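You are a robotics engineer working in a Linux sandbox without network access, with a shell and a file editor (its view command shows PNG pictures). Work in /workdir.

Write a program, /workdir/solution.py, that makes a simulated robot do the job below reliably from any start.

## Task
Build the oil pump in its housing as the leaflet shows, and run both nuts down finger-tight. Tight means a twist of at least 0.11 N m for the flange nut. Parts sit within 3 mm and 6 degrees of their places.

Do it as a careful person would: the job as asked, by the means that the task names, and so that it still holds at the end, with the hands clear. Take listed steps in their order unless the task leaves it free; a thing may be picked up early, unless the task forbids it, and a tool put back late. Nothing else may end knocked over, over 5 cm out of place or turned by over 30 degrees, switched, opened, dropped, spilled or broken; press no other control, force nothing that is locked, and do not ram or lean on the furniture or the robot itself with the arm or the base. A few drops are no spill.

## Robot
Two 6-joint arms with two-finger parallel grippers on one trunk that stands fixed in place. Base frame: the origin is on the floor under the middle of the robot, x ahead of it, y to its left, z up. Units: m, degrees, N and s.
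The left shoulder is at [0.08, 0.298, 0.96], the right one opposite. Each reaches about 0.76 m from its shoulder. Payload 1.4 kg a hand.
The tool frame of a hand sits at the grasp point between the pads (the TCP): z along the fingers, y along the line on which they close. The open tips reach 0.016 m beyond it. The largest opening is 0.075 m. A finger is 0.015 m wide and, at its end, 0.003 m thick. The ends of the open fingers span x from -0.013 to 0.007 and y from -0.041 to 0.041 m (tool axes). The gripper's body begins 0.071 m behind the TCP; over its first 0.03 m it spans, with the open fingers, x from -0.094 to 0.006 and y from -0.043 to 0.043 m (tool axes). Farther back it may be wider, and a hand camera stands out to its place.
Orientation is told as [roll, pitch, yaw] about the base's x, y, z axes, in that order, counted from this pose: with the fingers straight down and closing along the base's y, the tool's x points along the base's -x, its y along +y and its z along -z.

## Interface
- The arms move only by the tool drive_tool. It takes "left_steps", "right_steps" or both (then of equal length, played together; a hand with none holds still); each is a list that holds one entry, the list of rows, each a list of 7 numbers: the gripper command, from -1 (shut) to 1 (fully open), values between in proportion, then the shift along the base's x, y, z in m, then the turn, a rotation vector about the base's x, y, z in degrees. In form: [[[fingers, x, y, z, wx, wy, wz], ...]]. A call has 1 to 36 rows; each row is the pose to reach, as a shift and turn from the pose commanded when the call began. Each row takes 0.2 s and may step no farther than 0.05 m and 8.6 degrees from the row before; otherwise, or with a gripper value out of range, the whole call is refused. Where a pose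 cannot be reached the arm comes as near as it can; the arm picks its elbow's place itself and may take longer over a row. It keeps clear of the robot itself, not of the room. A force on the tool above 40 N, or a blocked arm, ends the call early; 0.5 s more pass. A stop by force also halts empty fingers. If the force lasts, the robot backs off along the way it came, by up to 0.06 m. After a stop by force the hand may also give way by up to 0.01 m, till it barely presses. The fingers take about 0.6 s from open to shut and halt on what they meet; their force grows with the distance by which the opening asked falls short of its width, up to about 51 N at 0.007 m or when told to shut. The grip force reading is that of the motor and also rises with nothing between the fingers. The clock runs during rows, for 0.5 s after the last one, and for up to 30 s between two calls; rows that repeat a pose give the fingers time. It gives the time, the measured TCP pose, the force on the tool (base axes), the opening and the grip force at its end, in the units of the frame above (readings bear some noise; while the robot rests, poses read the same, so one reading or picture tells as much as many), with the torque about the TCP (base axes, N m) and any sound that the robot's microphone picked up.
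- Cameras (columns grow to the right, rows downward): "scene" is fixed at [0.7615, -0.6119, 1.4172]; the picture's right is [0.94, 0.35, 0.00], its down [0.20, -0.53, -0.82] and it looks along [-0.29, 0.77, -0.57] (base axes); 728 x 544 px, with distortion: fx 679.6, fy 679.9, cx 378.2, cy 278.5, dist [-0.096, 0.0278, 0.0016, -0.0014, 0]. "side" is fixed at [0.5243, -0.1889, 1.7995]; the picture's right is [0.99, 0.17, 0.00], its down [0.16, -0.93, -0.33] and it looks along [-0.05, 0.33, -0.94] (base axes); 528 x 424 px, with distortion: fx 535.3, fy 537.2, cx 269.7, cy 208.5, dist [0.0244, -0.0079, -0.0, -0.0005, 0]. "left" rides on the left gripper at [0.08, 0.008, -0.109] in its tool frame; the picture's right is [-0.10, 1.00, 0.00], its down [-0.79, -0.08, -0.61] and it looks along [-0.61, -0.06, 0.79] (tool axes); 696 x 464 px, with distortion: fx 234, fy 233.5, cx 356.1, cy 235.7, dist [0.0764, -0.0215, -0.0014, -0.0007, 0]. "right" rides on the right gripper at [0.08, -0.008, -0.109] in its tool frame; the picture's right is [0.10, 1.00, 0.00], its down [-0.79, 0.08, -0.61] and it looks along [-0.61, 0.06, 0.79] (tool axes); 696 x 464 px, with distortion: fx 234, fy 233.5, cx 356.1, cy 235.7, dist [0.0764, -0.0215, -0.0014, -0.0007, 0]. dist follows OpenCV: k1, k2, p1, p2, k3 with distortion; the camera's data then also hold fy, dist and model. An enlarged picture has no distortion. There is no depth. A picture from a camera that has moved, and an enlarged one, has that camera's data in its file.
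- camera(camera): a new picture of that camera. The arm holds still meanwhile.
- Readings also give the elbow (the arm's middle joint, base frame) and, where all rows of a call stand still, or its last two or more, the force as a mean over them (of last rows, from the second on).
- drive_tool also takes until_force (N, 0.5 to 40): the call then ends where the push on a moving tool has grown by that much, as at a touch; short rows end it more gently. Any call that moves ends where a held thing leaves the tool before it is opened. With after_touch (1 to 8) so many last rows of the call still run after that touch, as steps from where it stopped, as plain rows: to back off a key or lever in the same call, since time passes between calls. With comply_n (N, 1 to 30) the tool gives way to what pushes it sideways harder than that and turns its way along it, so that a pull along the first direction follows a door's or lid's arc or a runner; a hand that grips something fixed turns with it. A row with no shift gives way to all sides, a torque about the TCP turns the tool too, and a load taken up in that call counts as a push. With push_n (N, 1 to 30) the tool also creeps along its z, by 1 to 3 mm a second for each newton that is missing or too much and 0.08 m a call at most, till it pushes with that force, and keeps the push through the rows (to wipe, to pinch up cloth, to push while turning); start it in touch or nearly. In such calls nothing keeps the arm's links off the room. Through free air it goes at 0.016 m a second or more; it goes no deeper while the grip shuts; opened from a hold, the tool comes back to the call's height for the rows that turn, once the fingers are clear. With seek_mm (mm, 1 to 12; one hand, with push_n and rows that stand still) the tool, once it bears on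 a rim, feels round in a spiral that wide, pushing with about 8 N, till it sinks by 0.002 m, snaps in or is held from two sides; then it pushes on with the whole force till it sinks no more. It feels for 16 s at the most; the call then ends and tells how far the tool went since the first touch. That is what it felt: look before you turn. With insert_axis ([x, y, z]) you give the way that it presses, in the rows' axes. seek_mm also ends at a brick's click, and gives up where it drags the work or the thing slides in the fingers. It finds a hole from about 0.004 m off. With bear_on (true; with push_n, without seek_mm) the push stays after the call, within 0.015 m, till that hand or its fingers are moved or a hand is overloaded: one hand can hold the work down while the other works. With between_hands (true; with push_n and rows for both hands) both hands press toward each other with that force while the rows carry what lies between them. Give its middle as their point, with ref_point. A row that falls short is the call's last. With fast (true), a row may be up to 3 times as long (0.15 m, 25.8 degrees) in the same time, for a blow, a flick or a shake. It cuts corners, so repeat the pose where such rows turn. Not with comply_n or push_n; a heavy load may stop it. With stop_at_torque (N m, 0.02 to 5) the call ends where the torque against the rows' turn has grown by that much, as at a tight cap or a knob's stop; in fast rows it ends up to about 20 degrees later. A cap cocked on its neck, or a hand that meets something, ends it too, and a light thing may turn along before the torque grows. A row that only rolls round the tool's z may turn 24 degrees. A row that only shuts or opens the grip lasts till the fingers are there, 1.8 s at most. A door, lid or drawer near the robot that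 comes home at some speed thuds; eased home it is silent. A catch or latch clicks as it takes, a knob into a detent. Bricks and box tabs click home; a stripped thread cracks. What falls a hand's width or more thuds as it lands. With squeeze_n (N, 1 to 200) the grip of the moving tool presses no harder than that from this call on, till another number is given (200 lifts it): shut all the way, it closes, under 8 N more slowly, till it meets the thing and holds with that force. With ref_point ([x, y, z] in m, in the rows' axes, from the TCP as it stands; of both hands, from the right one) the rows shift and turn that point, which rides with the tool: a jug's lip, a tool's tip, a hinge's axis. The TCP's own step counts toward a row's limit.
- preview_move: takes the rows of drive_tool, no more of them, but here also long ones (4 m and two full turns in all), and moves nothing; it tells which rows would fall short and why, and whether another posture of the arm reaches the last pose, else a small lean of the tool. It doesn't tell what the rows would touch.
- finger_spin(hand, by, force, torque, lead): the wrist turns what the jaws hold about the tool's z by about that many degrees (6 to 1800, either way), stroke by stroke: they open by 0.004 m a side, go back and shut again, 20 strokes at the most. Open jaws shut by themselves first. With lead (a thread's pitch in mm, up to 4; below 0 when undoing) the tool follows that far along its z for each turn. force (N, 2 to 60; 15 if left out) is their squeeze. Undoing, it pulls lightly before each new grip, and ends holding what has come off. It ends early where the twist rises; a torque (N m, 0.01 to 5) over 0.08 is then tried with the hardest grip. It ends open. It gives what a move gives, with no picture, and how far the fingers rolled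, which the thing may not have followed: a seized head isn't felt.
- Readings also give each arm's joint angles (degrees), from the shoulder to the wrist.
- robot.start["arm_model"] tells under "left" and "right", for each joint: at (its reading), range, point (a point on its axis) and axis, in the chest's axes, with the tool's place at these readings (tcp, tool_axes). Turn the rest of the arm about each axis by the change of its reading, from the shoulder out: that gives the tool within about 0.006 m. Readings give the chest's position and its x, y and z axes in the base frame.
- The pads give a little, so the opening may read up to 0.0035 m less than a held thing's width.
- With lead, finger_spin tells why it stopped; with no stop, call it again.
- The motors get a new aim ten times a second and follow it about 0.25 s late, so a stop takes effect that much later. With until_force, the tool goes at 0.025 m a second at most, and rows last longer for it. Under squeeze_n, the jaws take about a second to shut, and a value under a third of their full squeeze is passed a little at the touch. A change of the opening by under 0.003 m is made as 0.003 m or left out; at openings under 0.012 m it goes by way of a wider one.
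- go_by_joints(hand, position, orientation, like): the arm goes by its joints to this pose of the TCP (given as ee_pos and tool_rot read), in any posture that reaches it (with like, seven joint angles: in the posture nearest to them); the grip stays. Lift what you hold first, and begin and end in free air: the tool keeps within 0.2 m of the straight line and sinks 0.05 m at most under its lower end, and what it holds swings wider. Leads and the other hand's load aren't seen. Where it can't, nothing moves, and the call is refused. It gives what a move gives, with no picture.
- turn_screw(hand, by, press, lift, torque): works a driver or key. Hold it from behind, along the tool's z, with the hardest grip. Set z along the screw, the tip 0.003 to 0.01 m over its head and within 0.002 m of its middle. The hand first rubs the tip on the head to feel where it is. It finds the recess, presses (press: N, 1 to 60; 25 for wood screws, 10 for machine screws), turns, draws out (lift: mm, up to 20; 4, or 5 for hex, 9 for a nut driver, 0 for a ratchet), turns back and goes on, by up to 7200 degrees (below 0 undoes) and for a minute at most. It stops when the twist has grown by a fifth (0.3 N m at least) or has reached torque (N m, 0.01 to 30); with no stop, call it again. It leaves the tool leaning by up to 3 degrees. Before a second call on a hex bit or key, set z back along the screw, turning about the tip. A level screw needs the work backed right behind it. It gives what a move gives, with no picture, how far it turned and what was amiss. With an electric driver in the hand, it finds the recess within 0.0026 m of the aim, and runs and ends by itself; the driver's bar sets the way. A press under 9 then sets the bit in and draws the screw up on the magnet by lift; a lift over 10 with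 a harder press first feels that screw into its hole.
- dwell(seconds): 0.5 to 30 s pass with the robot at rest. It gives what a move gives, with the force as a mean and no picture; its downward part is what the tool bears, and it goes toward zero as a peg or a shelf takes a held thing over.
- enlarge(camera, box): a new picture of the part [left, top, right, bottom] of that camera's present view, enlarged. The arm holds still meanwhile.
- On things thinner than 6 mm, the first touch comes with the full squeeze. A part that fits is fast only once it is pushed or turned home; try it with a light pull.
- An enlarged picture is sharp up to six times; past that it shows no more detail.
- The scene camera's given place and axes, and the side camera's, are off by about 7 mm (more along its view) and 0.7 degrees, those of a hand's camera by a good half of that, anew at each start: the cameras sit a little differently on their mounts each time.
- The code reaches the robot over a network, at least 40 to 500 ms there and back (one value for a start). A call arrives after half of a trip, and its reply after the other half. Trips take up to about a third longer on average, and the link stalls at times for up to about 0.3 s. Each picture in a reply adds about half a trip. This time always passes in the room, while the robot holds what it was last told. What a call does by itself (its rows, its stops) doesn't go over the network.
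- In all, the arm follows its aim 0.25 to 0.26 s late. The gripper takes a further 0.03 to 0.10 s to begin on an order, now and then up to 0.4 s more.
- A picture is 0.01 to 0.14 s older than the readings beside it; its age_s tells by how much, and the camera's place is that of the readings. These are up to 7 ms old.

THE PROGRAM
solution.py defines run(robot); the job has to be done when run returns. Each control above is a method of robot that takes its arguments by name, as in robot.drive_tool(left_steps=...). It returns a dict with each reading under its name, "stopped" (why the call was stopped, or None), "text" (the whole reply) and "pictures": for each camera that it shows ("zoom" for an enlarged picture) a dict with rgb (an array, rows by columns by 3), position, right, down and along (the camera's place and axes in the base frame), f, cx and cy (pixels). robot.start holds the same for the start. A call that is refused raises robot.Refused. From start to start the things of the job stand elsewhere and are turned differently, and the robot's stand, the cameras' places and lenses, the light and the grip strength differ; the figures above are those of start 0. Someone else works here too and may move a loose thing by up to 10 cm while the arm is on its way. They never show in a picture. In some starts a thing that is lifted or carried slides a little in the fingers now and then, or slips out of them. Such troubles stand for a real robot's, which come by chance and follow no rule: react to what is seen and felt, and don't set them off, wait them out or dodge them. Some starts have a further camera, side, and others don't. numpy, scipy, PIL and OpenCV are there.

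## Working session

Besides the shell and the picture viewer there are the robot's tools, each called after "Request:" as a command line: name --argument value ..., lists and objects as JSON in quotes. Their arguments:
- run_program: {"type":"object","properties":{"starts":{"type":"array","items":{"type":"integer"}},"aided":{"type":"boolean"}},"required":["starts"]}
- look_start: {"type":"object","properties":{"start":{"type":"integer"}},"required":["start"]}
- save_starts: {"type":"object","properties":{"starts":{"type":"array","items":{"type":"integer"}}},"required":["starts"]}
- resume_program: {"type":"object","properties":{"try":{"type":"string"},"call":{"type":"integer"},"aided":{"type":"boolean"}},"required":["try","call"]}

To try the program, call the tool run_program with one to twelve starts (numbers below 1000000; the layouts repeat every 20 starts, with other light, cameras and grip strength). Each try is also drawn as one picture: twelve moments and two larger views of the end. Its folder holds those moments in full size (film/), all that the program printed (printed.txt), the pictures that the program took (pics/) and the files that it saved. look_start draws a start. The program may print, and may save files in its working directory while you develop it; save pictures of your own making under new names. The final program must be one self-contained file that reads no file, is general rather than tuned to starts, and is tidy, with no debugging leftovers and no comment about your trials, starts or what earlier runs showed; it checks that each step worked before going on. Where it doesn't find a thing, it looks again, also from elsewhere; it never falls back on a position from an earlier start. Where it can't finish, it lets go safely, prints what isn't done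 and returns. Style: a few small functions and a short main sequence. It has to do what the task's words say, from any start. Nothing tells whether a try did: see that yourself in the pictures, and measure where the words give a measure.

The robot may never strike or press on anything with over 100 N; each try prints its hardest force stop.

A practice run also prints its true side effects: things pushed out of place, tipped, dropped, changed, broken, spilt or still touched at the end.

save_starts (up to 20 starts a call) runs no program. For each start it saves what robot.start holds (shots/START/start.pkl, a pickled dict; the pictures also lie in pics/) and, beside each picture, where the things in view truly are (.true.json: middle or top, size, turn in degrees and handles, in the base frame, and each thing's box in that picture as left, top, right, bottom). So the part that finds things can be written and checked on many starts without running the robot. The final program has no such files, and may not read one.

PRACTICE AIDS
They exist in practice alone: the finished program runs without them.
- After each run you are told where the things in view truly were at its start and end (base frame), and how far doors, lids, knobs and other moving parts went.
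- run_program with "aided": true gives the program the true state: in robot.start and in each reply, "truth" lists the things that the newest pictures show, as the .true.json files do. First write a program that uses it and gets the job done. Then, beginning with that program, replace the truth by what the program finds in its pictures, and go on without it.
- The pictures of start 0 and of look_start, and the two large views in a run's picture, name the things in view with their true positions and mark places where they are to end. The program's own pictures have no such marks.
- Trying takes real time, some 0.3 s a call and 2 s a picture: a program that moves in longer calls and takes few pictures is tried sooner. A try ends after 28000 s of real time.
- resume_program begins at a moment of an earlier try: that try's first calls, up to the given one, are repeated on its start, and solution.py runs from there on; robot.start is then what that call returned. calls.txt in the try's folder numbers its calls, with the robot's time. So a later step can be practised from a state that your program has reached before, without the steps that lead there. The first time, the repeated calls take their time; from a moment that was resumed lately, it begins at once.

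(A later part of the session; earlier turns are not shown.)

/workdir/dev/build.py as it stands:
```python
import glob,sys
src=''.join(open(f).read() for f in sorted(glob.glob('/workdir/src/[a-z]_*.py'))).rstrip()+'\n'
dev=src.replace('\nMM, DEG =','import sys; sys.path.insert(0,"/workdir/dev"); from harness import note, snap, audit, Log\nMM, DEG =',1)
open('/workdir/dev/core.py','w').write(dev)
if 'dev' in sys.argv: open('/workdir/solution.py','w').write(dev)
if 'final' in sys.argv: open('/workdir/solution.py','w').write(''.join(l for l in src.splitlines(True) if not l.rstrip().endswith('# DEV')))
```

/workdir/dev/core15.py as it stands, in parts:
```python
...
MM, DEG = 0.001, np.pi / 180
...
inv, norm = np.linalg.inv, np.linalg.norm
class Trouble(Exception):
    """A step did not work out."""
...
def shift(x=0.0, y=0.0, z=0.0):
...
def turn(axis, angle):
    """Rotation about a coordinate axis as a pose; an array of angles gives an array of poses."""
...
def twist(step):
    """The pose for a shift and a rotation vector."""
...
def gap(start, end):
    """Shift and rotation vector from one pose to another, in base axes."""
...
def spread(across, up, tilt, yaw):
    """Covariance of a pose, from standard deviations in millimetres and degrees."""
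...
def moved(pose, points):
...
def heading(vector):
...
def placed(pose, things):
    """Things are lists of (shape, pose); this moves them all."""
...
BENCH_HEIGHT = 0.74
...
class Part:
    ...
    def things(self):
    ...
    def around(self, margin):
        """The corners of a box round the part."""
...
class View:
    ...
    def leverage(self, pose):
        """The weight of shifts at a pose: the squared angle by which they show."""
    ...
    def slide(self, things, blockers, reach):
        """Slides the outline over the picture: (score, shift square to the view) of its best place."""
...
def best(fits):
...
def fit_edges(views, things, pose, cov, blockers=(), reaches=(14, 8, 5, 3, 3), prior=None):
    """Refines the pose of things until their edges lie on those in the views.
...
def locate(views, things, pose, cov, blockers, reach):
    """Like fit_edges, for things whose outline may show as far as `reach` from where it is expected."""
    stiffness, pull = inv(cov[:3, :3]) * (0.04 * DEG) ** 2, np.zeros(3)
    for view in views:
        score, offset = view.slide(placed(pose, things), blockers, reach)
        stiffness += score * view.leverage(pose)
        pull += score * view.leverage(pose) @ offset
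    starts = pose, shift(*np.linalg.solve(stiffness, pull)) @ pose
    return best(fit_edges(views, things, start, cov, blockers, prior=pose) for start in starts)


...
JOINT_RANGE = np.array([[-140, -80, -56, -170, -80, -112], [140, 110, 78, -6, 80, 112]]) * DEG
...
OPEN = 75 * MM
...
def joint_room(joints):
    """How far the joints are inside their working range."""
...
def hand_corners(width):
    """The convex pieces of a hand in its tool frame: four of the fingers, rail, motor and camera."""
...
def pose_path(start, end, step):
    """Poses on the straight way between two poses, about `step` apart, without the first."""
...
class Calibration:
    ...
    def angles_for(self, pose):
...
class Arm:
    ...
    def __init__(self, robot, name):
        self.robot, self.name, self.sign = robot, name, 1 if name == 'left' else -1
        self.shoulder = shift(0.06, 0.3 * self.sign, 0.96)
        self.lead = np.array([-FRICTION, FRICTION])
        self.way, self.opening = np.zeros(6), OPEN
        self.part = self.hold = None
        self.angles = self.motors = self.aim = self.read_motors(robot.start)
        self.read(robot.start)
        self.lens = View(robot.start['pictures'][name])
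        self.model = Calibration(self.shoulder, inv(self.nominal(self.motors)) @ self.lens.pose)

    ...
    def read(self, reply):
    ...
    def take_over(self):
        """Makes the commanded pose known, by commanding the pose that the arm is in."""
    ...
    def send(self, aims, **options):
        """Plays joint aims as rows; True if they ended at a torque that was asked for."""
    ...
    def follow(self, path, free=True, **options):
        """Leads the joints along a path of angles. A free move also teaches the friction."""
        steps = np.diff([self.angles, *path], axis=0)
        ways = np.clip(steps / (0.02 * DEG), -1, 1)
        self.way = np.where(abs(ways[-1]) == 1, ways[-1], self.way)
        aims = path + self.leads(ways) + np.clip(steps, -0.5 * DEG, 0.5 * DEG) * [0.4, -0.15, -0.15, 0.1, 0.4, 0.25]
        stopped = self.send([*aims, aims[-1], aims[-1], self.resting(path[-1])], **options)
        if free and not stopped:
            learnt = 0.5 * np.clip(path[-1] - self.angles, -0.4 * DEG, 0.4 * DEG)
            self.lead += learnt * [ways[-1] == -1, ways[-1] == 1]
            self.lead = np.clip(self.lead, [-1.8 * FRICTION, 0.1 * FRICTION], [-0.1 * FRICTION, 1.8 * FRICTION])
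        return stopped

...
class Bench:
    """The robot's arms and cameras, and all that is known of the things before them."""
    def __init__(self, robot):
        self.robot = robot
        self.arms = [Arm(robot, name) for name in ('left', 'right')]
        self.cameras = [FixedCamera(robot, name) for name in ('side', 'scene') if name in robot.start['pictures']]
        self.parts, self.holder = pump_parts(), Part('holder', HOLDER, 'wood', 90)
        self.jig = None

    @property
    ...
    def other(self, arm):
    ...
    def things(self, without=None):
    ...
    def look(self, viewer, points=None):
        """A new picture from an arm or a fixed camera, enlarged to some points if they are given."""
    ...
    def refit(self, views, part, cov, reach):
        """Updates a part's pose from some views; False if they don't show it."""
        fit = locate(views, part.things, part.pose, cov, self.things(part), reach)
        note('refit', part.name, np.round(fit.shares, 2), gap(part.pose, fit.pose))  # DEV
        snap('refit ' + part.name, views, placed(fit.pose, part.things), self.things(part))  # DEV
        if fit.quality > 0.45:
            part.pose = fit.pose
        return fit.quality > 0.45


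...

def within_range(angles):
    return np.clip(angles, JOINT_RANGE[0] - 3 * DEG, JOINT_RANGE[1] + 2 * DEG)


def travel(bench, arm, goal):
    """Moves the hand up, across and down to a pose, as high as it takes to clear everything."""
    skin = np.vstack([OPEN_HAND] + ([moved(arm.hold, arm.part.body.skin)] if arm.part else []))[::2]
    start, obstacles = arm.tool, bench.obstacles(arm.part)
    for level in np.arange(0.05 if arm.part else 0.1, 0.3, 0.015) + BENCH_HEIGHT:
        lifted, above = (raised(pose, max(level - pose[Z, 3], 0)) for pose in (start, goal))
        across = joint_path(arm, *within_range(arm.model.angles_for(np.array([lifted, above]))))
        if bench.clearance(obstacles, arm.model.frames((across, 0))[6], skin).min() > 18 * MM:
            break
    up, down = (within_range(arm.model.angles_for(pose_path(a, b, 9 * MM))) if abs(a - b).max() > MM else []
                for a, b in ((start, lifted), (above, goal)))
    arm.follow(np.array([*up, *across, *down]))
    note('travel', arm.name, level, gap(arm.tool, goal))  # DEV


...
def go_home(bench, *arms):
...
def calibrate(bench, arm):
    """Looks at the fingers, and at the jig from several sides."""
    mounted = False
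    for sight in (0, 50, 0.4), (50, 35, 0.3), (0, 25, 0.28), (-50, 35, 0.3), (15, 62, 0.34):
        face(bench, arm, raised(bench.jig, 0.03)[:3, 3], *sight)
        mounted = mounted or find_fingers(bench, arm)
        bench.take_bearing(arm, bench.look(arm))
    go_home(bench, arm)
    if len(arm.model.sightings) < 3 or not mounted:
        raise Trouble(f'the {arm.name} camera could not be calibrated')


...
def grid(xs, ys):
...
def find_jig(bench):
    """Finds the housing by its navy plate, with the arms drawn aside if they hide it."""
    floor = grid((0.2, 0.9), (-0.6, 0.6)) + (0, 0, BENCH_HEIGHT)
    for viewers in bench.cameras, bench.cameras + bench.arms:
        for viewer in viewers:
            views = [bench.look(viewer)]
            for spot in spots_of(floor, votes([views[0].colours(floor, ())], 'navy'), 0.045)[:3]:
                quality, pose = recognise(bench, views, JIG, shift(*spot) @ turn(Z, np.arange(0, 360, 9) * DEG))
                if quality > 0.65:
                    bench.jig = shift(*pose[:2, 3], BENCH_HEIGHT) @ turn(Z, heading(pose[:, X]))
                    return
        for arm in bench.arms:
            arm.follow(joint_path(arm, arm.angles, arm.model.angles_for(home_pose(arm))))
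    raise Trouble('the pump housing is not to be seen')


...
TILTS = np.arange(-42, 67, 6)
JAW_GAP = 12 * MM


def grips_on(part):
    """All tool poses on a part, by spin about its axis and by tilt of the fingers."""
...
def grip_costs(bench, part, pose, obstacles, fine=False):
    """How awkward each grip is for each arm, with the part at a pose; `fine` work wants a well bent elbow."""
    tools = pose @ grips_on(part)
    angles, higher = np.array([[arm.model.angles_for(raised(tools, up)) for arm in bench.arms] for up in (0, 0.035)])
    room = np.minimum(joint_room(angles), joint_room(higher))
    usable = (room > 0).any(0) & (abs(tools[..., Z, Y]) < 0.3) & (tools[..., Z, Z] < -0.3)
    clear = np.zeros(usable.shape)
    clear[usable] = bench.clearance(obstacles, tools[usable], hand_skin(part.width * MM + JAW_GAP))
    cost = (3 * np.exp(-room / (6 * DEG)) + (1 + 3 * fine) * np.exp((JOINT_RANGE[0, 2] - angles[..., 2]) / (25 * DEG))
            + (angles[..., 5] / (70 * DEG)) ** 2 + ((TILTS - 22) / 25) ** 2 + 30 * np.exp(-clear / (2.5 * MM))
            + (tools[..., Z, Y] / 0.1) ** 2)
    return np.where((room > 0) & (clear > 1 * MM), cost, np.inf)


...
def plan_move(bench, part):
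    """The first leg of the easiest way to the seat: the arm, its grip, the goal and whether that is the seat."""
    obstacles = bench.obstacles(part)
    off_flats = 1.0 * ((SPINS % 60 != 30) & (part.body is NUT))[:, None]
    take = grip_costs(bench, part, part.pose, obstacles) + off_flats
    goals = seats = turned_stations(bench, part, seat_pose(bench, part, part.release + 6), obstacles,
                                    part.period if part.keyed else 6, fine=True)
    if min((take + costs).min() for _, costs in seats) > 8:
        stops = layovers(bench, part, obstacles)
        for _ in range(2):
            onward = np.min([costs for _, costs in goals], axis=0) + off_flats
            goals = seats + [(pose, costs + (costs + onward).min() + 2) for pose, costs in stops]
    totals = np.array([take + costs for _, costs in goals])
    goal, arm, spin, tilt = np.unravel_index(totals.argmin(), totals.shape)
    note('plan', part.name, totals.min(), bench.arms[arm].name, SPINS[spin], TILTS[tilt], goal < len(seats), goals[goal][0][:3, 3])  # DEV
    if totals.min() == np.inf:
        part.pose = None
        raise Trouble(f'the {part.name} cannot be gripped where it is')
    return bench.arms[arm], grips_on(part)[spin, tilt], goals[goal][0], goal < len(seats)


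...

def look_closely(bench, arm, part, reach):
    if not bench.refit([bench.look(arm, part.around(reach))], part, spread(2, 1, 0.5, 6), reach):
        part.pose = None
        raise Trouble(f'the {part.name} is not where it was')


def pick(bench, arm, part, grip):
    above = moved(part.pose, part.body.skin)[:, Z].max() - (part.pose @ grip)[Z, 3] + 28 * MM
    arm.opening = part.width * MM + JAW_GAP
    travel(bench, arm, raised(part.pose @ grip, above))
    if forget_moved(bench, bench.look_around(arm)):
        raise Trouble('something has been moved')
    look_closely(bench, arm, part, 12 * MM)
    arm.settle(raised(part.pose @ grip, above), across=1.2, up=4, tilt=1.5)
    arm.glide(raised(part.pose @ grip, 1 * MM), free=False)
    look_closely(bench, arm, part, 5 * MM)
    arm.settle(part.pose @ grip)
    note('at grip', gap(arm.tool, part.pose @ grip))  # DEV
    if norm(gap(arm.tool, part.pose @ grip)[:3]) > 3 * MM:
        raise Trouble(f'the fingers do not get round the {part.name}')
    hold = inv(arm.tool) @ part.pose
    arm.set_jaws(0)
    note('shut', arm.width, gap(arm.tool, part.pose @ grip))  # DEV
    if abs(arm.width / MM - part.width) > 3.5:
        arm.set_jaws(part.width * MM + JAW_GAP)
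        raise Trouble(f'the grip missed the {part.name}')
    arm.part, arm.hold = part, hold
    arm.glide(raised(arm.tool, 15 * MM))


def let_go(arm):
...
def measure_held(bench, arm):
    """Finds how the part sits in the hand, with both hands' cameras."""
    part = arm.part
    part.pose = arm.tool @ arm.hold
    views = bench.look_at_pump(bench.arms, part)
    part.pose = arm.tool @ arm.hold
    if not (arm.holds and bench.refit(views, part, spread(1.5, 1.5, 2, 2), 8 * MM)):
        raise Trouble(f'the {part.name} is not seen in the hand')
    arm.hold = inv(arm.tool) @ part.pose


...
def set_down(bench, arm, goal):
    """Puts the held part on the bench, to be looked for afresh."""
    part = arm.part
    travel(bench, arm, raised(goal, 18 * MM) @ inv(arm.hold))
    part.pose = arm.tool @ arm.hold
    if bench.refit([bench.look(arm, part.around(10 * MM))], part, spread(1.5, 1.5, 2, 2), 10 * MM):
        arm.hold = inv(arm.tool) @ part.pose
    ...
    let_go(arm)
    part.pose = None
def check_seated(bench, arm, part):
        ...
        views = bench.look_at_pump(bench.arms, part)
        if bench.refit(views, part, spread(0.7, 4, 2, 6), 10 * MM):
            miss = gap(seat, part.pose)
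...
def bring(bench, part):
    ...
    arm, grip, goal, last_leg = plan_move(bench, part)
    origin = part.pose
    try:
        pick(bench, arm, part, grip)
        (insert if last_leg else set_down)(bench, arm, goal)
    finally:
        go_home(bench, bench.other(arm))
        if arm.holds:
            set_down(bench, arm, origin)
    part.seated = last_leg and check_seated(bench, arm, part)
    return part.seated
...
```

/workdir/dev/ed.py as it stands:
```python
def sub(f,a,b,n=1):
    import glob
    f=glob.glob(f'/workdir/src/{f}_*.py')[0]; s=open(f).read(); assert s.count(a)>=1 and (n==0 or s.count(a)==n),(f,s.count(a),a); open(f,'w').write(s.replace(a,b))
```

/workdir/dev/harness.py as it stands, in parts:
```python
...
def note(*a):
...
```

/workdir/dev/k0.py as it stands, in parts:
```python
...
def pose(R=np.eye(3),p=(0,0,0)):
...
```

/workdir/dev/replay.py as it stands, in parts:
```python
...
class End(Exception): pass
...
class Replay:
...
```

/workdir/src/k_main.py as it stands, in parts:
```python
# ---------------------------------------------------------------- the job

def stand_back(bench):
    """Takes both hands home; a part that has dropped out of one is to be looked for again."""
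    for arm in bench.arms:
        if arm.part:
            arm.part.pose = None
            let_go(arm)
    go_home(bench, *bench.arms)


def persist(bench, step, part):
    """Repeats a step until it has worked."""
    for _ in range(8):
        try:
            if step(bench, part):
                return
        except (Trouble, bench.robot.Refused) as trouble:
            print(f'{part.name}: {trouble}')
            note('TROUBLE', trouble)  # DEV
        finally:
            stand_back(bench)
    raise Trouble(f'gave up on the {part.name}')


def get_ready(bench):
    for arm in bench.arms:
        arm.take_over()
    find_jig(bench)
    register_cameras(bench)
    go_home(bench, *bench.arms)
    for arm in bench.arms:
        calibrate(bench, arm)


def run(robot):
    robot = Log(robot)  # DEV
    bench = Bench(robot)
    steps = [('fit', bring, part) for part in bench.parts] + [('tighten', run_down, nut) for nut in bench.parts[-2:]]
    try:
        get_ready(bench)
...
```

```bash
cd /workdir/dev; python - <<'E'
from ed import sub
sub('f','''def within_range(angles):
    return np.clip(angles, JOINT_RANGE[0] - 3 * DEG, JOINT_RANGE[1] + 2 * DEG)
''','''def passing_angles(arm, poses):
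    """Joint angles for poses on the way; where the arm does not reach one, the fingers lean as far as it takes."""
    leans = np.arange(-40, 41) * DEG
    outward = np.array([shift(*at) @ turn(Z, heading(at - arm.shoulder[:3, 3])) for at in poses[:, :3, 3]])
    angles = arm.model.angles_for(outward @ turn(Y, leans[:, None]) @ inv(outward) @ poses)
    strain = abs(leans)[:, None] - 20 * np.minimum(joint_room(angles) + 2 * DEG, 0)
    return np.clip(angles[strain.argmin(0), range(len(poses))], JOINT_RANGE[0] - 3 * DEG, JOINT_RANGE[1] + 2 * DEG)
''')
sub('f','*within_range(arm.model.angles_for(np.array([lifted, above])))','*passing_angles(arm, np.array([lifted, above]))')
sub('f','within_range(arm.model.angles_for(pose_path(a, b, 9 * MM)))','passing_angles(arm, pose_path(a, b, 9 * MM))')
sub('d','''        if free and not stopped:
            learnt''','''        if free:
            note('lag', abs(path[-1] - self.angles).max() / DEG)  # DEV
            if abs(path[-1] - self.angles).max() > 4 * DEG:
                self.send([self.angles])
                raise Trouble(f'the {self.name} arm is held up')
            learnt''')
sub('h','''    clear = np.zeros(usable.shape)
''','''    usable &= moved(tools, np.vstack(hand_corners(OPEN)) * MM)[..., X].min(-1) > TRUNK_FRONT
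    clear = np.zeros(usable.shape)
''')
sub('h','''JAW_GAP = 12 * MM
''','''JAW_GAP = 12 * MM
TRUNK_FRONT = 0.175
''')
sub('h','''    take = grip_costs(bench, part, part.pose, obstacles) + off_flats
''','''    take = grip_costs(bench, part, part.pose, obstacles) + off_flats
    for tried in bench.tried:
        take += 2 * np.exp(-norm((part.pose @ grips_on(part) - tried) * [2, 2, 2, 50], axis=(-2, -1)) ** 2)
''')
sub('e','''        self.jig = None
''','''        self.jig, self.tried = None, []
''')
sub('i','''    arm.opening = part.width * MM + JAW_GAP
    travel''','''    arm.opening = part.width * MM + JAW_GAP
    bench.tried.append(part.pose @ grip)
    travel''')
E
python build.py; cat > collect.py <<'E'
import sys,importlib
sys.modules['core']=importlib.import_module('core15')
from replay import *
import copy
for run in sys.argv[1:]:
    core.note=lambda *a:None; core.snap=lambda *a:None; core.audit=lambda *a:None; core.Log=lambda r:r
    R=Replay(run); cases=[]; 
    if not hasattr(Bench,'refit0'): Bench.refit0=Bench.refit
    def refit(self,views,part,cov,reach):
        p0=part.pose; ok=self.refit0(views,part,cov,reach); vs=[copy.copy(v) for v in views]
        for v in vs: v.cache={}
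        who=sys._getframe(1).f_code.co_name
        if who!='inspect': cases.append((who,R.n,part.name,vs,part.things,p0,cov,self.things(part),reach,part.pose))
        else: raise End()
        return ok
    Bench.refit=refit
    try: core.run(R)
    except End: pass
    pickle.dump(cases,open(f'/tmp/{run}.pkl','wb')); print(run,R.n,len(cases))
E
(python collect.py 015_start{28,17,21,23,20} & python collect.py 015_start{24,26,29,30,31}; wait) 2>&1 | grep -v ":"
```

```text
015_start24 519 46
015_start26 524 44
015_start29 485 49
015_start30 514 55
015_start31 567 50
015_start28 577 53
015_start17 495 52
015_start21 486 47
015_start23 461 47
015_start20 636 54
```

```bash
cd /workdir/dev; cat > t11.py <<'E'
import sys,pickle,glob,time,collections
import core15
from core15 import *
rng=np.random.default_rng(0)
C=[c for f in sorted(glob.glob('/tmp/015_*.pkl')) for c in pickle.load(open(f,'rb'))]
def slid(views,things,pose,cov,blockers,reach):
    stiffness, pull = inv(cov[:3, :3]) * (0.04 * DEG) ** 2, np.zeros(3)
    for view in views:
        score, offset = view.slide(placed(pose, things), blockers, reach)
        stiffness += score * view.leverage(pose); pull += score * view.leverage(pose) @ offset
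    return shift(*np.linalg.solve(stiffness, pull)) @ pose
def loc2(views,things,pose,cov,blockers,reach):
    starts=[pose]
    for _ in range(2): starts.append(slid(views,things,starts[-1],cov,blockers,reach))
    return max((fit_edges(views, things, s, cov, blockers, prior=pose) for s in starts[::2]), key=lambda f: f.quality)
def loc3(views,things,pose,cov,blockers,reach):
    starts=[pose]
    for _ in range(2): starts.append(slid(views,things,starts[-1],cov,blockers,reach))
    return max((fit_edges(views, things, s, cov, blockers, (22,14,8,5,3,3),prior=s) for s in starts[::2]), key=lambda f: f.quality)
def loc4(views,things,pose,cov,blockers,reach):
    f=locate(views,things,pose,cov,blockers,reach)
    return f if f.quality>.8 else max(f,locate(views,things,f.pose,cov,blockers,reach),key=lambda f:f.quality)
who=sys.argv[1]; sig=np.array(eval(sys.argv[2]))*[MM,MM,MM,DEG,DEG,DEG]
C=[c for c in C if c[0]==who and (who!='look_closely' or c[8]>.01) and abs(c[5]-c[9]).max()>0]
C=C[::max(1,len(C)//80)]
res=collections.defaultdict(list)
for _,n,name,vs,things,p0,cov,bl,reach,ref in C:
    p=shift(*ref[:3,3])@twist(rng.normal(size=6)*sig)@shift(*-ref[:3,3])@ref
    q0=locate(vs,things,ref,cov,bl,reach).quality
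    for k,(f,cv,r) in dict(a=(locate,1,1),a4=(locate,4,1.6),b=(loc2,1,1.6),c=(loc3,1,1.6),c4=(loc3,4,1.6),d=(loc4,1,1.6)).items():
        t=time.time(); fit=f(vs,things,p,cov*cv,bl,reach*r); res[k].append((fit.quality>q0-.08,norm(gap(fit.pose,ref)[:3])/MM,fit.quality>.45,time.time()-t))
    for v in vs: v.cache={}
for k,r in res.items():
    r=np.array(r); print(who,k,len(r),'good',r[:,0].mean().round(2),'false accept',((r[:,0]==0)&(r[:,2]>0)).mean().round(2),'err',np.percentile(r[:,1],[50,80,95]).round(1),'t',r[:,3].mean().round(2))
E
(python t11.py look_closely "[6,6,1.5,.5,.5,5]" & python t11.py measure_held "[2.5,2.5,2.5,4,4,3]"; wait)
```

```text
look_closely a 78 good 0.69 false accept 0.17 err [0.6 2.2 6.9] t 0.1
look_closely a4 78 good 0.94 false accept 0.04 err [0.1 0.7 3.1] t 0.1
look_closely b 78 good 0.74 false accept 0.19 err [0.6 1.6 4.6] t 0.11
look_closely c 78 good 0.91 false accept 0.09 err [0.5 1.4 3.2] t 0.13
look_closely c4 78 good 0.99 false accept 0.01 err [0.1 0.6 2.2] t 0.13
look_closely d 78 good 0.9 false accept 0.06 err [0.4 1.1 3.2] t 0.14
measure_held a 87 good 0.51 false accept 0.24 err [0.3 1.8 4.5] t 0.18
measure_held a4 87 good 0.74 false accept 0.15 err [0.1 1.7 4.5] t 0.18
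measure_held b 87 good 0.43 false accept 0.28 err [0.6 2.5 4.4] t 0.2
measure_held c 87 good 0.52 false accept 0.31 err [0.3 2.4 4.6] t 0.23
measure_held c4 87 good 0.76 false accept 0.14 err [0.1 1.7 4.6] t 0.22
measure_held d 87 good 0.71 false accept 0.2 err [0.1 1.  4.6] t 0.26
```

```bash
cd /workdir/dev; python - <<'E'
s=open('t11.py').read()
s=s.replace("who=sys.argv[1]","""def loc5(views,things,pose,cov,blockers,reach):
    for _ in range(2):
        f=max((fit_edges(views, things, s, cov, blockers, (20,12,7,4,3),prior=pose) for s in (pose,slid(views,things,pose,cov,blockers,reach))), key=lambda f: f.quality); pose=f.pose
    return f
def loc6(views,things,pose,cov,blockers,reach):
    f=fit_edges(views, things, pose, cov, blockers)
    for _ in range(2):
        f=max(f,fit_edges(views, things, slid(views,things,f.pose,cov,blockers,reach), cov, blockers, (24,14,8,5,3,3)), key=lambda f: f.quality)
    return f
def loc7(views,things,pose,cov,blockers,reach):
    fs=[fit_edges(views, things, pose, cov, blockers)]
    for _ in range(2):
        fs.append(fit_edges(views, things, slid(views,things,pose,cov,blockers,reach), cov, blockers, (24,14,8,5,3,3))); pose=fs[-1].pose
    return max(fs, key=lambda f: f.quality)
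who=sys.argv[1]""")
s=s.replace("dict(a=(locate,1,1),a4=(locate,4,1.6),b=(loc2,1,1.6),c=(loc3,1,1.6),c4=(loc3,4,1.6),d=(loc4,1,1.6))","dict(d4=(loc4,4,1.6),e4=(loc5,4,1.6),f4=(loc6,4,1.6),g4=(loc7,4,1.6),g9=(loc7,9,1.6))")
open('t11.py','w').write(s)
E
(python t11.py look_closely "[6,6,1.5,.5,.5,5]"; python t11.py check_seated "[.5,.5,4,3,3,8]") & python t11.py measure_held "[2.5,2.5,2.5,4,4,3]"; wait;  python t11.py measure_held "[.3,.3,.3,.4,.4,.3]"
```

```text
look_closely d4 78 good 0.97 false accept 0.0 err [0.1 0.7 2.9] t 0.12
look_closely e4 78 good 1.0 false accept 0.0 err [0.2 0.5 2.3] t 0.2
look_closely f4 78 good 1.0 false accept 0.0 err [0.2 0.6 2.2] t 0.17
look_closely g4 78 good 1.0 false accept 0.0 err [0.1 0.5 2. ] t 0.18
look_closely g9 78 good 1.0 false accept 0.0 err [0.1 0.5 2.9] t 0.18
measure_held d4 87 good 0.82 false accept 0.13 err [0.  0.3 4.3] t 0.26
measure_held e4 87 good 0.85 false accept 0.1 err [0.  0.2 4.1] t 0.34
measure_held f4 87 good 0.86 false accept 0.09 err [0.  0.3 5. ] t 0.3
measure_held g4 87 good 0.84 false accept 0.13 err [0.  0.3 4.9] t 0.3
measure_held g9 87 good 0.9 false accept 0.09 err [0.  0.2 5.4] t 0.3
check_seated d4 69 good 0.87 false accept 0.07 err [0.1 0.7 4.5] t 0.28
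check_seated e4 69 good 0.9 false accept 0.04 err [0.1 0.6 4.5] t 0.38
check_seated f4 69 good 0.88 false accept 0.04 err [0.1 1.1 3.3] t 0.32
check_seated g4 69 good 0.87 false accept 0.07 err [0.1 1.1 4.5] t 0.33
check_seated g9 69 good 0.91 false accept 0.03 err [0.1 0.9 4.5] t 0.32
measure_held d4 87 good 1.0 false accept 0.0 err [0.  0.1 0.2] t 0.2
measure_held e4 87 good 1.0 false accept 0.0 err [0.  0.1 0.2] t 0.31
measure_held f4 87 good 1.0 false accept 0.0 err [0.  0.1 0.2] t 0.27
measure_held g4 87 good 1.0 false accept 0.0 err [0.  0.1 0.2] t 0.27
measure_held g9 87 good 1.0 false accept 0.0 err [0.  0.1 0.2] t 0.27
```

```bash
cd /workdir/dev; ./lg 015_start20 60 175 "vote|spots|AT [^o]|bearing" | cut -c1-125; ./lg 015_start29 58 150 "vote|spots|AT [^o]|bearing"| cut -c1-125
```

```text
[60 119] travel left 0.84 [ 1.93  0.25  0.42 -0.1  -0.49  0.17]
[64 119] refit outer rotor [0.91] [ 0.23 -0.08  0.1  -0.1  -0.13 -0.13]
[68 127] refit outer rotor [0.94] [ 0.03  0.15 -0.23  0.11  0.01  0.12]
[78 142] at grip [ 0.   -0.19  0.58  0.01  0.01 -0.01]
[79 144] shut 0.0512 [-0.24 -0.32  0.68  0.01  0.01 -0.02]
[80 146] TEXT drive_tool stopped in row 7 (left hand): the held thing left the tool; the commanded pose is now the measured o
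[80 146] TROUBLE stopped in row 7 (left hand): the held thing left the tool; the commanded pose is now the measured one
[83 156] travel left 0.84 [ 1.11 -0.61 -2.75 -0.53  0.52 -0.09]
[91 159] recognise 28 [0.91, 0.88] [[545.0, 345.0, 740.0], [544.0, 345.0, 740.0]]
[91 159]   AT outer rotor [-87.2, 104.7, 9.9] 32.7 0.1
[91 159] plan outer rotor 1.804 left 18 24 True [0.53 0.21 0.78]
[92 172] travel left 0.84 [ 2.81  0.3   2.93  0.23 -0.56  0.13]
[96 172] refit outer rotor [0.91] [ 0.    0.26  0.21 -0.23 -0.08 -0.07]
[99 177] refit outer rotor [0.93] [ 0.07 -1.34  0.22 -0.01  0.01 -0.15]
[111 196] at grip [-0.69 -0.04  0.07  0.12 -0.24 -0.09]
[112 198] shut 0.0512 [-0.77 -0.04 -0.03  0.11 -0.22 -0.09]
[114 204] TEXT drive_tool stopped in row 15 (left hand): the held thing left the tool; the commanded pose is now the measured
[114 204] TROUBLE stopped in row 15 (left hand): the held thing left the tool; the commanded pose is now the measured one
[117 214] travel left 0.84 [ 0.72 -1.82 -5.93 -1.01  1.19 -0.2 ]
[125 216] recognise 28 [0.92, 0.79] [[597.0, 294.0, 740.0], [596.0, 294.0, 740.0]]
[125 216]   AT outer rotor [-14.4, 106.1, 10.0] 79.3 0.2
[125 216] plan outer rotor 1.8716 left 324 30 True [0.53 0.21 0.78]
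[126 229] travel left 0.84 [-0.65 -0.82 -0.39  0.1   0.11  0.01]
[130 229] refit outer rotor [0.83] [-0.39 -0.35 -0.15 -0.05  0.04  0.04]
[133 235] refit outer rotor [0.74] [-0.09 -1.7  -0.25 -0.03  0.04 -0.12]
[135 239] at grip [-0.55  0.07 -0.79  0.16 -0.24  0.08]
[136 240] shut 0.0512 [-0.63  0.2  -0.88  0.16 -0.22  0.1 ]
[138 247] travel left 0.835 [ 4.52  0.38  5.21 -0.32 -1.47  0.28]
[139 249] travel right 0.84 [-0.45  0.52  3.28 -0.25 -0.68  0.07]
[141 249] refit outer rotor [0.83] [ 0.23  0.16  0.49  0.16 -0.06  0.03]
[156 270] refit outer rotor [0.81] [ 0.16 -0.05 -0.08 -0.09  0.28 -0.09]
[156 270] hover [ 0.29 -0.39 -1.97 -0.02 -0.4   0.07]
[157 273] down 0.004 0 [ 0.44  0.88 -1.83 -0.   -0.06  0.  ] [-0.9, 0.7, -1.9]
[158 274] down 0.0 0 [ 0.22 -0.28  2.3   0.23  0.12  0.07] [-1.5, -0.1, -2.8]
[161 283] travel left 0.84 [-0.29 -1.12 -2.64  0.1   0.5  -0.18]
[163 283] refit outer rotor [0.71] [-0.15  0.04  0.43 -0.39 -0.21  0.26]
[164 289] travel left 0.84 [-2.59 -2.96 -5.63 -1.07  1.33 -0.21]
[166 291] DONE fit outer rotor
[170 291] plan inner rotor 0.8725 left 234 30 True [0.53 0.21 0.76]
[171 302] travel left 0.84 [-1.39 -0.92  1.7   0.27  0.2  -0.17]
[175 302] refit inner rotor [0.91] [-0.04 -0.86  1.07  0.03 -0.01  0.04]
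[59 85] recognise 10 [0.92, 0.97] [[415.0, -287.0, 740.0], [417.0, -286.0, 740.0]]
[59 85]   AT outer rotor [-167.9, -144.1, 9.9] 99.3 0.2
[59 85] plan outer rotor 1.2668 right 36 24 True [ 0.52 -0.14  0.78]
[60 124] travel right 0.84 [ 0.22  0.9  -0.56  0.03 -0.25 -0.02]
[64 124] refit outer rotor [0.92] [ 0.57  0.59  1.55  0.57 -0.12  0.02]
[66 129] refit outer rotor [0.91] [-0.51  0.19 -0.17 -0.02 -0.07  0.21]
[73 141] at grip [ 0.04 -0.29  0.17 -0.03 -0.2   0.14]
[74 143] shut 0.0511 [ 0.03 -0.28  0.17 -0.03 -0.21  0.14]
[76 148] TEXT drive_tool stopped in row 6 (right hand): the held thing left the tool; the commanded pose is now the measured 
[76 148] TROUBLE stopped in row 6 (right hand): the held thing left the tool; the commanded pose is now the measured one
[79 159] travel right 0.84 [-0.29 -2.06 -3.92  0.3   0.74 -0.07]
[87 161] recognise 28 [0.88, 0.84] [[370.0, 29.0, 740.0], [370.0, 28.0, 740.0]]
[87 161]   AT outer rotor [-166.3, -152.7, 9.9] 98.6 0.1
[87 161] plan outer rotor 1.2628 right 36 24 True [ 0.52 -0.14  0.78]
[88 176] travel right 0.84 [-0.16  1.25 -0.18 -0.09  0.03 -0.18]
[92 176] refit outer rotor [0.87] [ 0.63  0.49  1.54  0.54 -0.05  0.07]
[94 181] refit outer rotor [0.91] [-0.47  0.43 -0.14 -0.02 -0.08  0.09]
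[95 183] at grip [ 0.38  0.64  0.72  0.02 -0.35 -0.11]
[96 185] shut 0.0511 [ 0.37  0.66  0.72  0.02 -0.35 -0.1 ]
[98 190] TEXT drive_tool stopped in row 7 (right hand): the held thing left the tool; the commanded pose is now the measured 
[98 190] TROUBLE stopped in row 7 (right hand): the held thing left the tool; the commanded pose is now the measured one
[101 201] travel right 0.84 [ 0.32 -0.66 -3.56  0.39  0.75  0.13]
[109 203] recognise 28 [0.86, 0.83] [[351.0, 25.0, 740.0], [351.0, 25.0, 740.0]]
[109 203]   AT outer rotor [-162.5, -171.9, 9.9] 99.1 0.2
[109 203] plan outer rotor 1.2543 right 36 24 True [ 0.52 -0.14  0.78]
[110 218] travel right 0.84 [-1.2  -0.43 -0.08  0.   -0.07 -0.08]
[114 218] refit outer rotor [0.91] [ 0.78  0.59  1.5   0.51 -0.13 -0.08]
[116 223] refit outer rotor [0.89] [-1.96  0.68 -0.25 -0.05  0.03  0.24]
[119 229] at grip [ 0.52  0.01 -0.09  0.15 -0.16 -0.  ]
[120 230] shut 0.0511 [ 0.65 -0.1  -0.09  0.16 -0.14 -0.02]
[122 239] travel right 0.85 [ 6.55  1.49  6.14  0.8  -1.44 -0.24]
[123 241] travel left 0.84 [-0.14 -0.94 -1.61 -0.41  0.2   0.07]
[125 241] refit outer rotor [0.87] [ 0.74  0.69  0.25  0.03 -0.13 -0.03]
[137 259] refit outer rotor [0.87] [-0.08  0.02  0.01  0.    0.    0.08]
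[137 259] hover [-0.37 -0.84 -3.68  0.24  0.2  -0.11]
[141 263] refit outer rotor [0.87] [-0.    0.02 -0.02 -0.02 -0.   -0.05]
[141 263] hover [ 0.23 -0.7  -1.84  0.23 -0.03  0.06]
[146 269] refit outer rotor [0.85] [ 0.04  0.01 -0.02  0.02 -0.02  0.02]
[146 269] hover [-0.02 -0.06 -1.82 -0.35 -0.26  0.15]
[147 272] down 0.004 0 [ 0.36 -0.63 -2.94 -0.08  0.07 -0.  ] [0.2, -0.8, -2.9]
[148 274] down 0.0 0 [-0.43 -0.16 -0.63 -0.09  0.13  0.08] [0.8, 1.7, -0.7]
```

```bash
cd /workdir/dev; python - <<'E'
from ed import sub
sub('c','return best(fit_edges(views, things, start, cov, blockers, prior=pose) for start in starts)','return best(fit_edges(views, things, start, cov, blockers, (20, 12, 7, 4, 3), pose) for start in starts)')
sub('e','''        fit = locate(views, part.things, part.pose, cov, self.things(part), reach)
''','''        rough = locate(views, part.things, part.pose, cov, self.things(part), reach)
        fit = locate(views, part.things, rough.pose, cov, self.things(part), reach)
''')
sub('i','''def look_closely(bench, arm, part, reach):
    if not bench.refit([bench.look(arm, part.around(reach))], part, spread(2, 1, 0.5, 6), reach):
''','''def look_closely(bench, arm, part, doubt):
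    """Measures a part with the hand's own camera; `doubt` tells by how many millimetres it may be off."""
    view = bench.look(arm, part.around(4 * doubt * MM))
    if not bench.refit([view], part, spread(1, 0.5, 0.3, 3) * doubt ** 2, 4 * doubt * MM):
''')
sub('i','look_closely(bench, arm, part, 12 * MM)','look_closely(bench, arm, part, 4)')
sub('i','look_closely(bench, arm, part, 5 * MM)','look_closely(bench, arm, part, 1.5)')
sub('i','spread(1.5, 1.5, 2, 2), 8 * MM','spread(4, 4, 5, 5), 12 * MM')
sub('i','spread(1.5, 1.5, 2, 2), 10 * MM','spread(2, 2, 4, 4), 10 * MM')
sub('i','spread(0.7, 4, 2, 6), 10 * MM','spread(1, 6, 4, 12), 12 * MM')
sub('i','arm.part, arm.hold = part, hold','arm.part, arm.hold, arm.origin = part, hold, part.pose')
sub('d','self.part = self.hold = None','self.part = self.hold = self.origin = None  # what it carries, how, and from where')
sub('i','''    origin = part.pose
    try:
        pick(bench, arm, part, grip)
        (insert if last_leg else set_down)(bench, arm, goal)
    finally:
        go_home(bench, bench.other(arm))
        if arm.holds:
            set_down(bench, arm, origin)
''','''    pick(bench, arm, part, grip)
    (insert if last_leg else set_down)(bench, arm, goal)
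    go_home(bench, bench.other(arm))
''')
open('/workdir/src/k_main.py','w').write('''# ---------------------------------------------------------------- the job

def stand_back(bench):
    """Takes both hands home. A part that is still held is put back; one that has dropped is to be looked for."""
    for arm in sorted(bench.arms, key=lambda arm: arm.holds):
        if arm.holds:
            set_down(bench, arm, arm.origin)
        if arm.part:
            arm.part.pose = None
        if arm.opening == 0:
            let_go(arm)
        go_home(bench, arm)
    return True


def persist(bench, step, *things):
    """Repeats a step, each time from the hands' home, until it has worked; False if it never does."""
    for _ in range(10):
        try:
            if bench.jig is not None:
                stand_back(bench)
            if step(bench, *things):
                return True
        except (Trouble, bench.robot.Refused) as trouble:
            print(f'Setback: {trouble}')
            note('TROUBLE', trouble)  # DEV
    return False


def run(robot):
    robot = Log(robot)  # DEV
    bench = Bench(robot)
    steps = [('find the housing', find_jig),
             *[(f'calibrate the {arm.name} arm', calibrate, arm) for arm in bench.arms],
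             *[(f'fit the {part.name}', bring, part) for part in bench.parts],
             *[(f'tighten the {nut.name}', run_down, nut) for nut in bench.parts[-2:]]]
    while steps and persist(bench, *steps[0][1:]):
        note('DONE', steps[0][0])  # DEV
        steps.pop(0)
    undone = [step[0] for step in steps]
    if bench.jig is not None and not persist(bench, stand_back):
        undone.append('take the hands away')
    print(f'Not done: {", ".join(undone)}.' if undone else 'The pump is built and both nuts are tight.')
''')
sub('g','''    floor = grid((0.2, 0.9), (-0.6, 0.6)) + (0, 0, BENCH_HEIGHT)
''','''    floor = grid((0.2, 0.9), (-0.6, 0.6)) + (0, 0, BENCH_HEIGHT)
    for arm in bench.arms:
        arm.take_over()
''')
sub('g','''turn(Z, heading(pose[:, X]))
                    return
''','''turn(Z, heading(pose[:, X]))
                    return True
''')
sub('f','''    go_home(bench, arm)
    if len(arm.model.sightings) < 3 or not mounted:
        raise Trouble(f'the {arm.name} camera could not be calibrated')
''','''    return mounted and len(arm.model.sightings) >= 3
''')
E
python build.py dev; python smoke.py 0 plan strokes | tail -12; cat smoke.py
```

```text
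from t4 import *
import core,sys
def send(s,aims,**o):
    for a in aims: s.motors=np.clip(s.motors,a-FRICTION,a+FRICTION); s.angles=np.clip(s.angles,s.motors-PLAY,s.motors+PLAY)
    s.aim=aims[-1]; s.width=max(s.opening,(CUR[0].width-1)*MM); s.reply[s.name+'_torque']=[0,0,.5]
    return bool(o) and CUR[0].pose[2,3]<.7918
Arm.send=send; Arm.take_over=lambda s:0
Bench.refit=lambda *a:True; Bench.take_bearing=lambda *a:True; core.forget_moved=lambda *a:False
CUR=[0]
def sv(b,p):
    CUR[0]=p
    if p.pose is None: p.pose=p.goal
core.survey=sv; sd=core.set_down
def sd2(b,a,g): a.part.goal=g; sd(b,a,g)
core.set_down=sd2
core.note=lambda *a:print(*map(__import__('harness').fmt,a)) if a[0] in sys.argv[2:] else 0
b=fake(int(sys.argv[1])); R=b.robot; R.camera=lambda camera:R.start; R.enlarge=lambda camera,box:dict(pictures=dict(zoom=R.start['pictures'][camera])); R.Refused=KeyboardInterrupt
for p in b.parts: persist(b,bring,p)
for p in b.parts[-2:]: persist(b,run_down,p)
Traceback (most recent call last):
  File "/workdir/dev/smoke.py", line 18, in <module>
    for p in b.parts: persist(b,bring,p)
                      ~~~~~~~^^^^^^^^^^^
  File "/workdir/dev/core.py", line 1535, in persist
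    stand_back(bench)
    ~~~~~~~~~~^^^^^^^
  File "/workdir/dev/core.py", line 1526, in stand_back
    go_home(bench, arm)
    ~~~~~~~^^^^^^^^^^^^
  File "/workdir/dev/core.py", line 986, in go_home
    travel(bench, arm, home_pose(arm))
    ~~~~~~^^^^^^^^^^^^^^^^^^^^^^^^^^^^
  File "/workdir/dev/core.py", line 974, in travel
    arm.follow(np.array([*up, *across, *down]))
    ~~~~~~~~~~^^^^^^^^^^^^^^^^^^^^^^^^^^^^^^^^^
  File "/workdir/dev/core.py", line 785, in follow
    stopped = self.send([*aims, aims[-1], aims[-1], self.resting(path[-1])], **options)
  File "/workdir/dev/smoke.py", line 5, in send
    s.aim=aims[-1]; s.width=max(s.opening,(CUR[0].width-1)*MM); s.reply[s.name+'_torque']=[0,0,.5]
                                           ^^^^^^^^^^^^
AttributeError: 'int' object has no attribute 'width'
```

```bash
cd /workdir/dev; sed -i 's/^CUR=\[0\]/CUR=[pump_parts()[0]]/' smoke.py; python smoke.py 0 plan strokes travel TROUBLE| grep -v "travel .* 0.84 " | tail -32
```

```text
plan outer rotor 1.8451 left 234 24 True [0.54 0.2  0.78]
travel left 0.835 [-0.31  0.3  -0.53  0.04  0.09  0.06]
plan inner rotor 0.8894 left 54 30 True [0.54 0.2  0.76]
travel left 0.865 [-0.32 -0.18 -0.5  -0.07  0.11 -0.09]
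plan plunger 1.3515 left 312 24 True [0.52 0.24 0.78]
travel left 0.85 [-0.2  -0.04 -0.3  -0.02  0.06 -0.09]
travel left 0.855 [ 0.04 -0.34  0.28  0.1  -0.07 -0.05]
plan spring 1.3231 left 162 24 True [0.52 0.24 0.78]
travel left 0.85 [-0.07  1.1  -0.32 -0.    0.06  0.03]
travel left 0.855 [ 0.08 -0.07  0.29  0.09 -0.06 -0.02]
plan cover 9.4587 left 294 48 False [0.42 0.1  0.74]
travel left 0.805 [ 0.5   0.83 -0.13  0.04 -0.01  0.13]
plan cover 1.1864 left 6 24 True [0.54 0.2  0.79]
travel left 0.88 [-0.14  0.15 -0.07  0.06  0.03  0.07]
plan first nut 4.2978 left 48 30 True [0.58 0.18 0.8 ]
travel left 0.865 [-0.13  0.33 -0.42  0.08  0.05  0.11]
plan second nut 11.2629 left 60 42 True [0.49 0.22 0.8 ]
travel left 0.855 [-0.06  1.23 -0.55  0.04  0.12  0.06]
travel left 0.865 [-0.14  0.07 -0.23 -0.01  0.05  0.04]
strokes 7.5718 0 120 336 36
travel left 0.855 [-0.27  0.23  0.04  0.06  0.1   0.11]
strokes 5.6308 0 180 306 24
travel left 0.855 [-0.18 -0.25 -0.03  0.09  0.02 -0.1 ]
```

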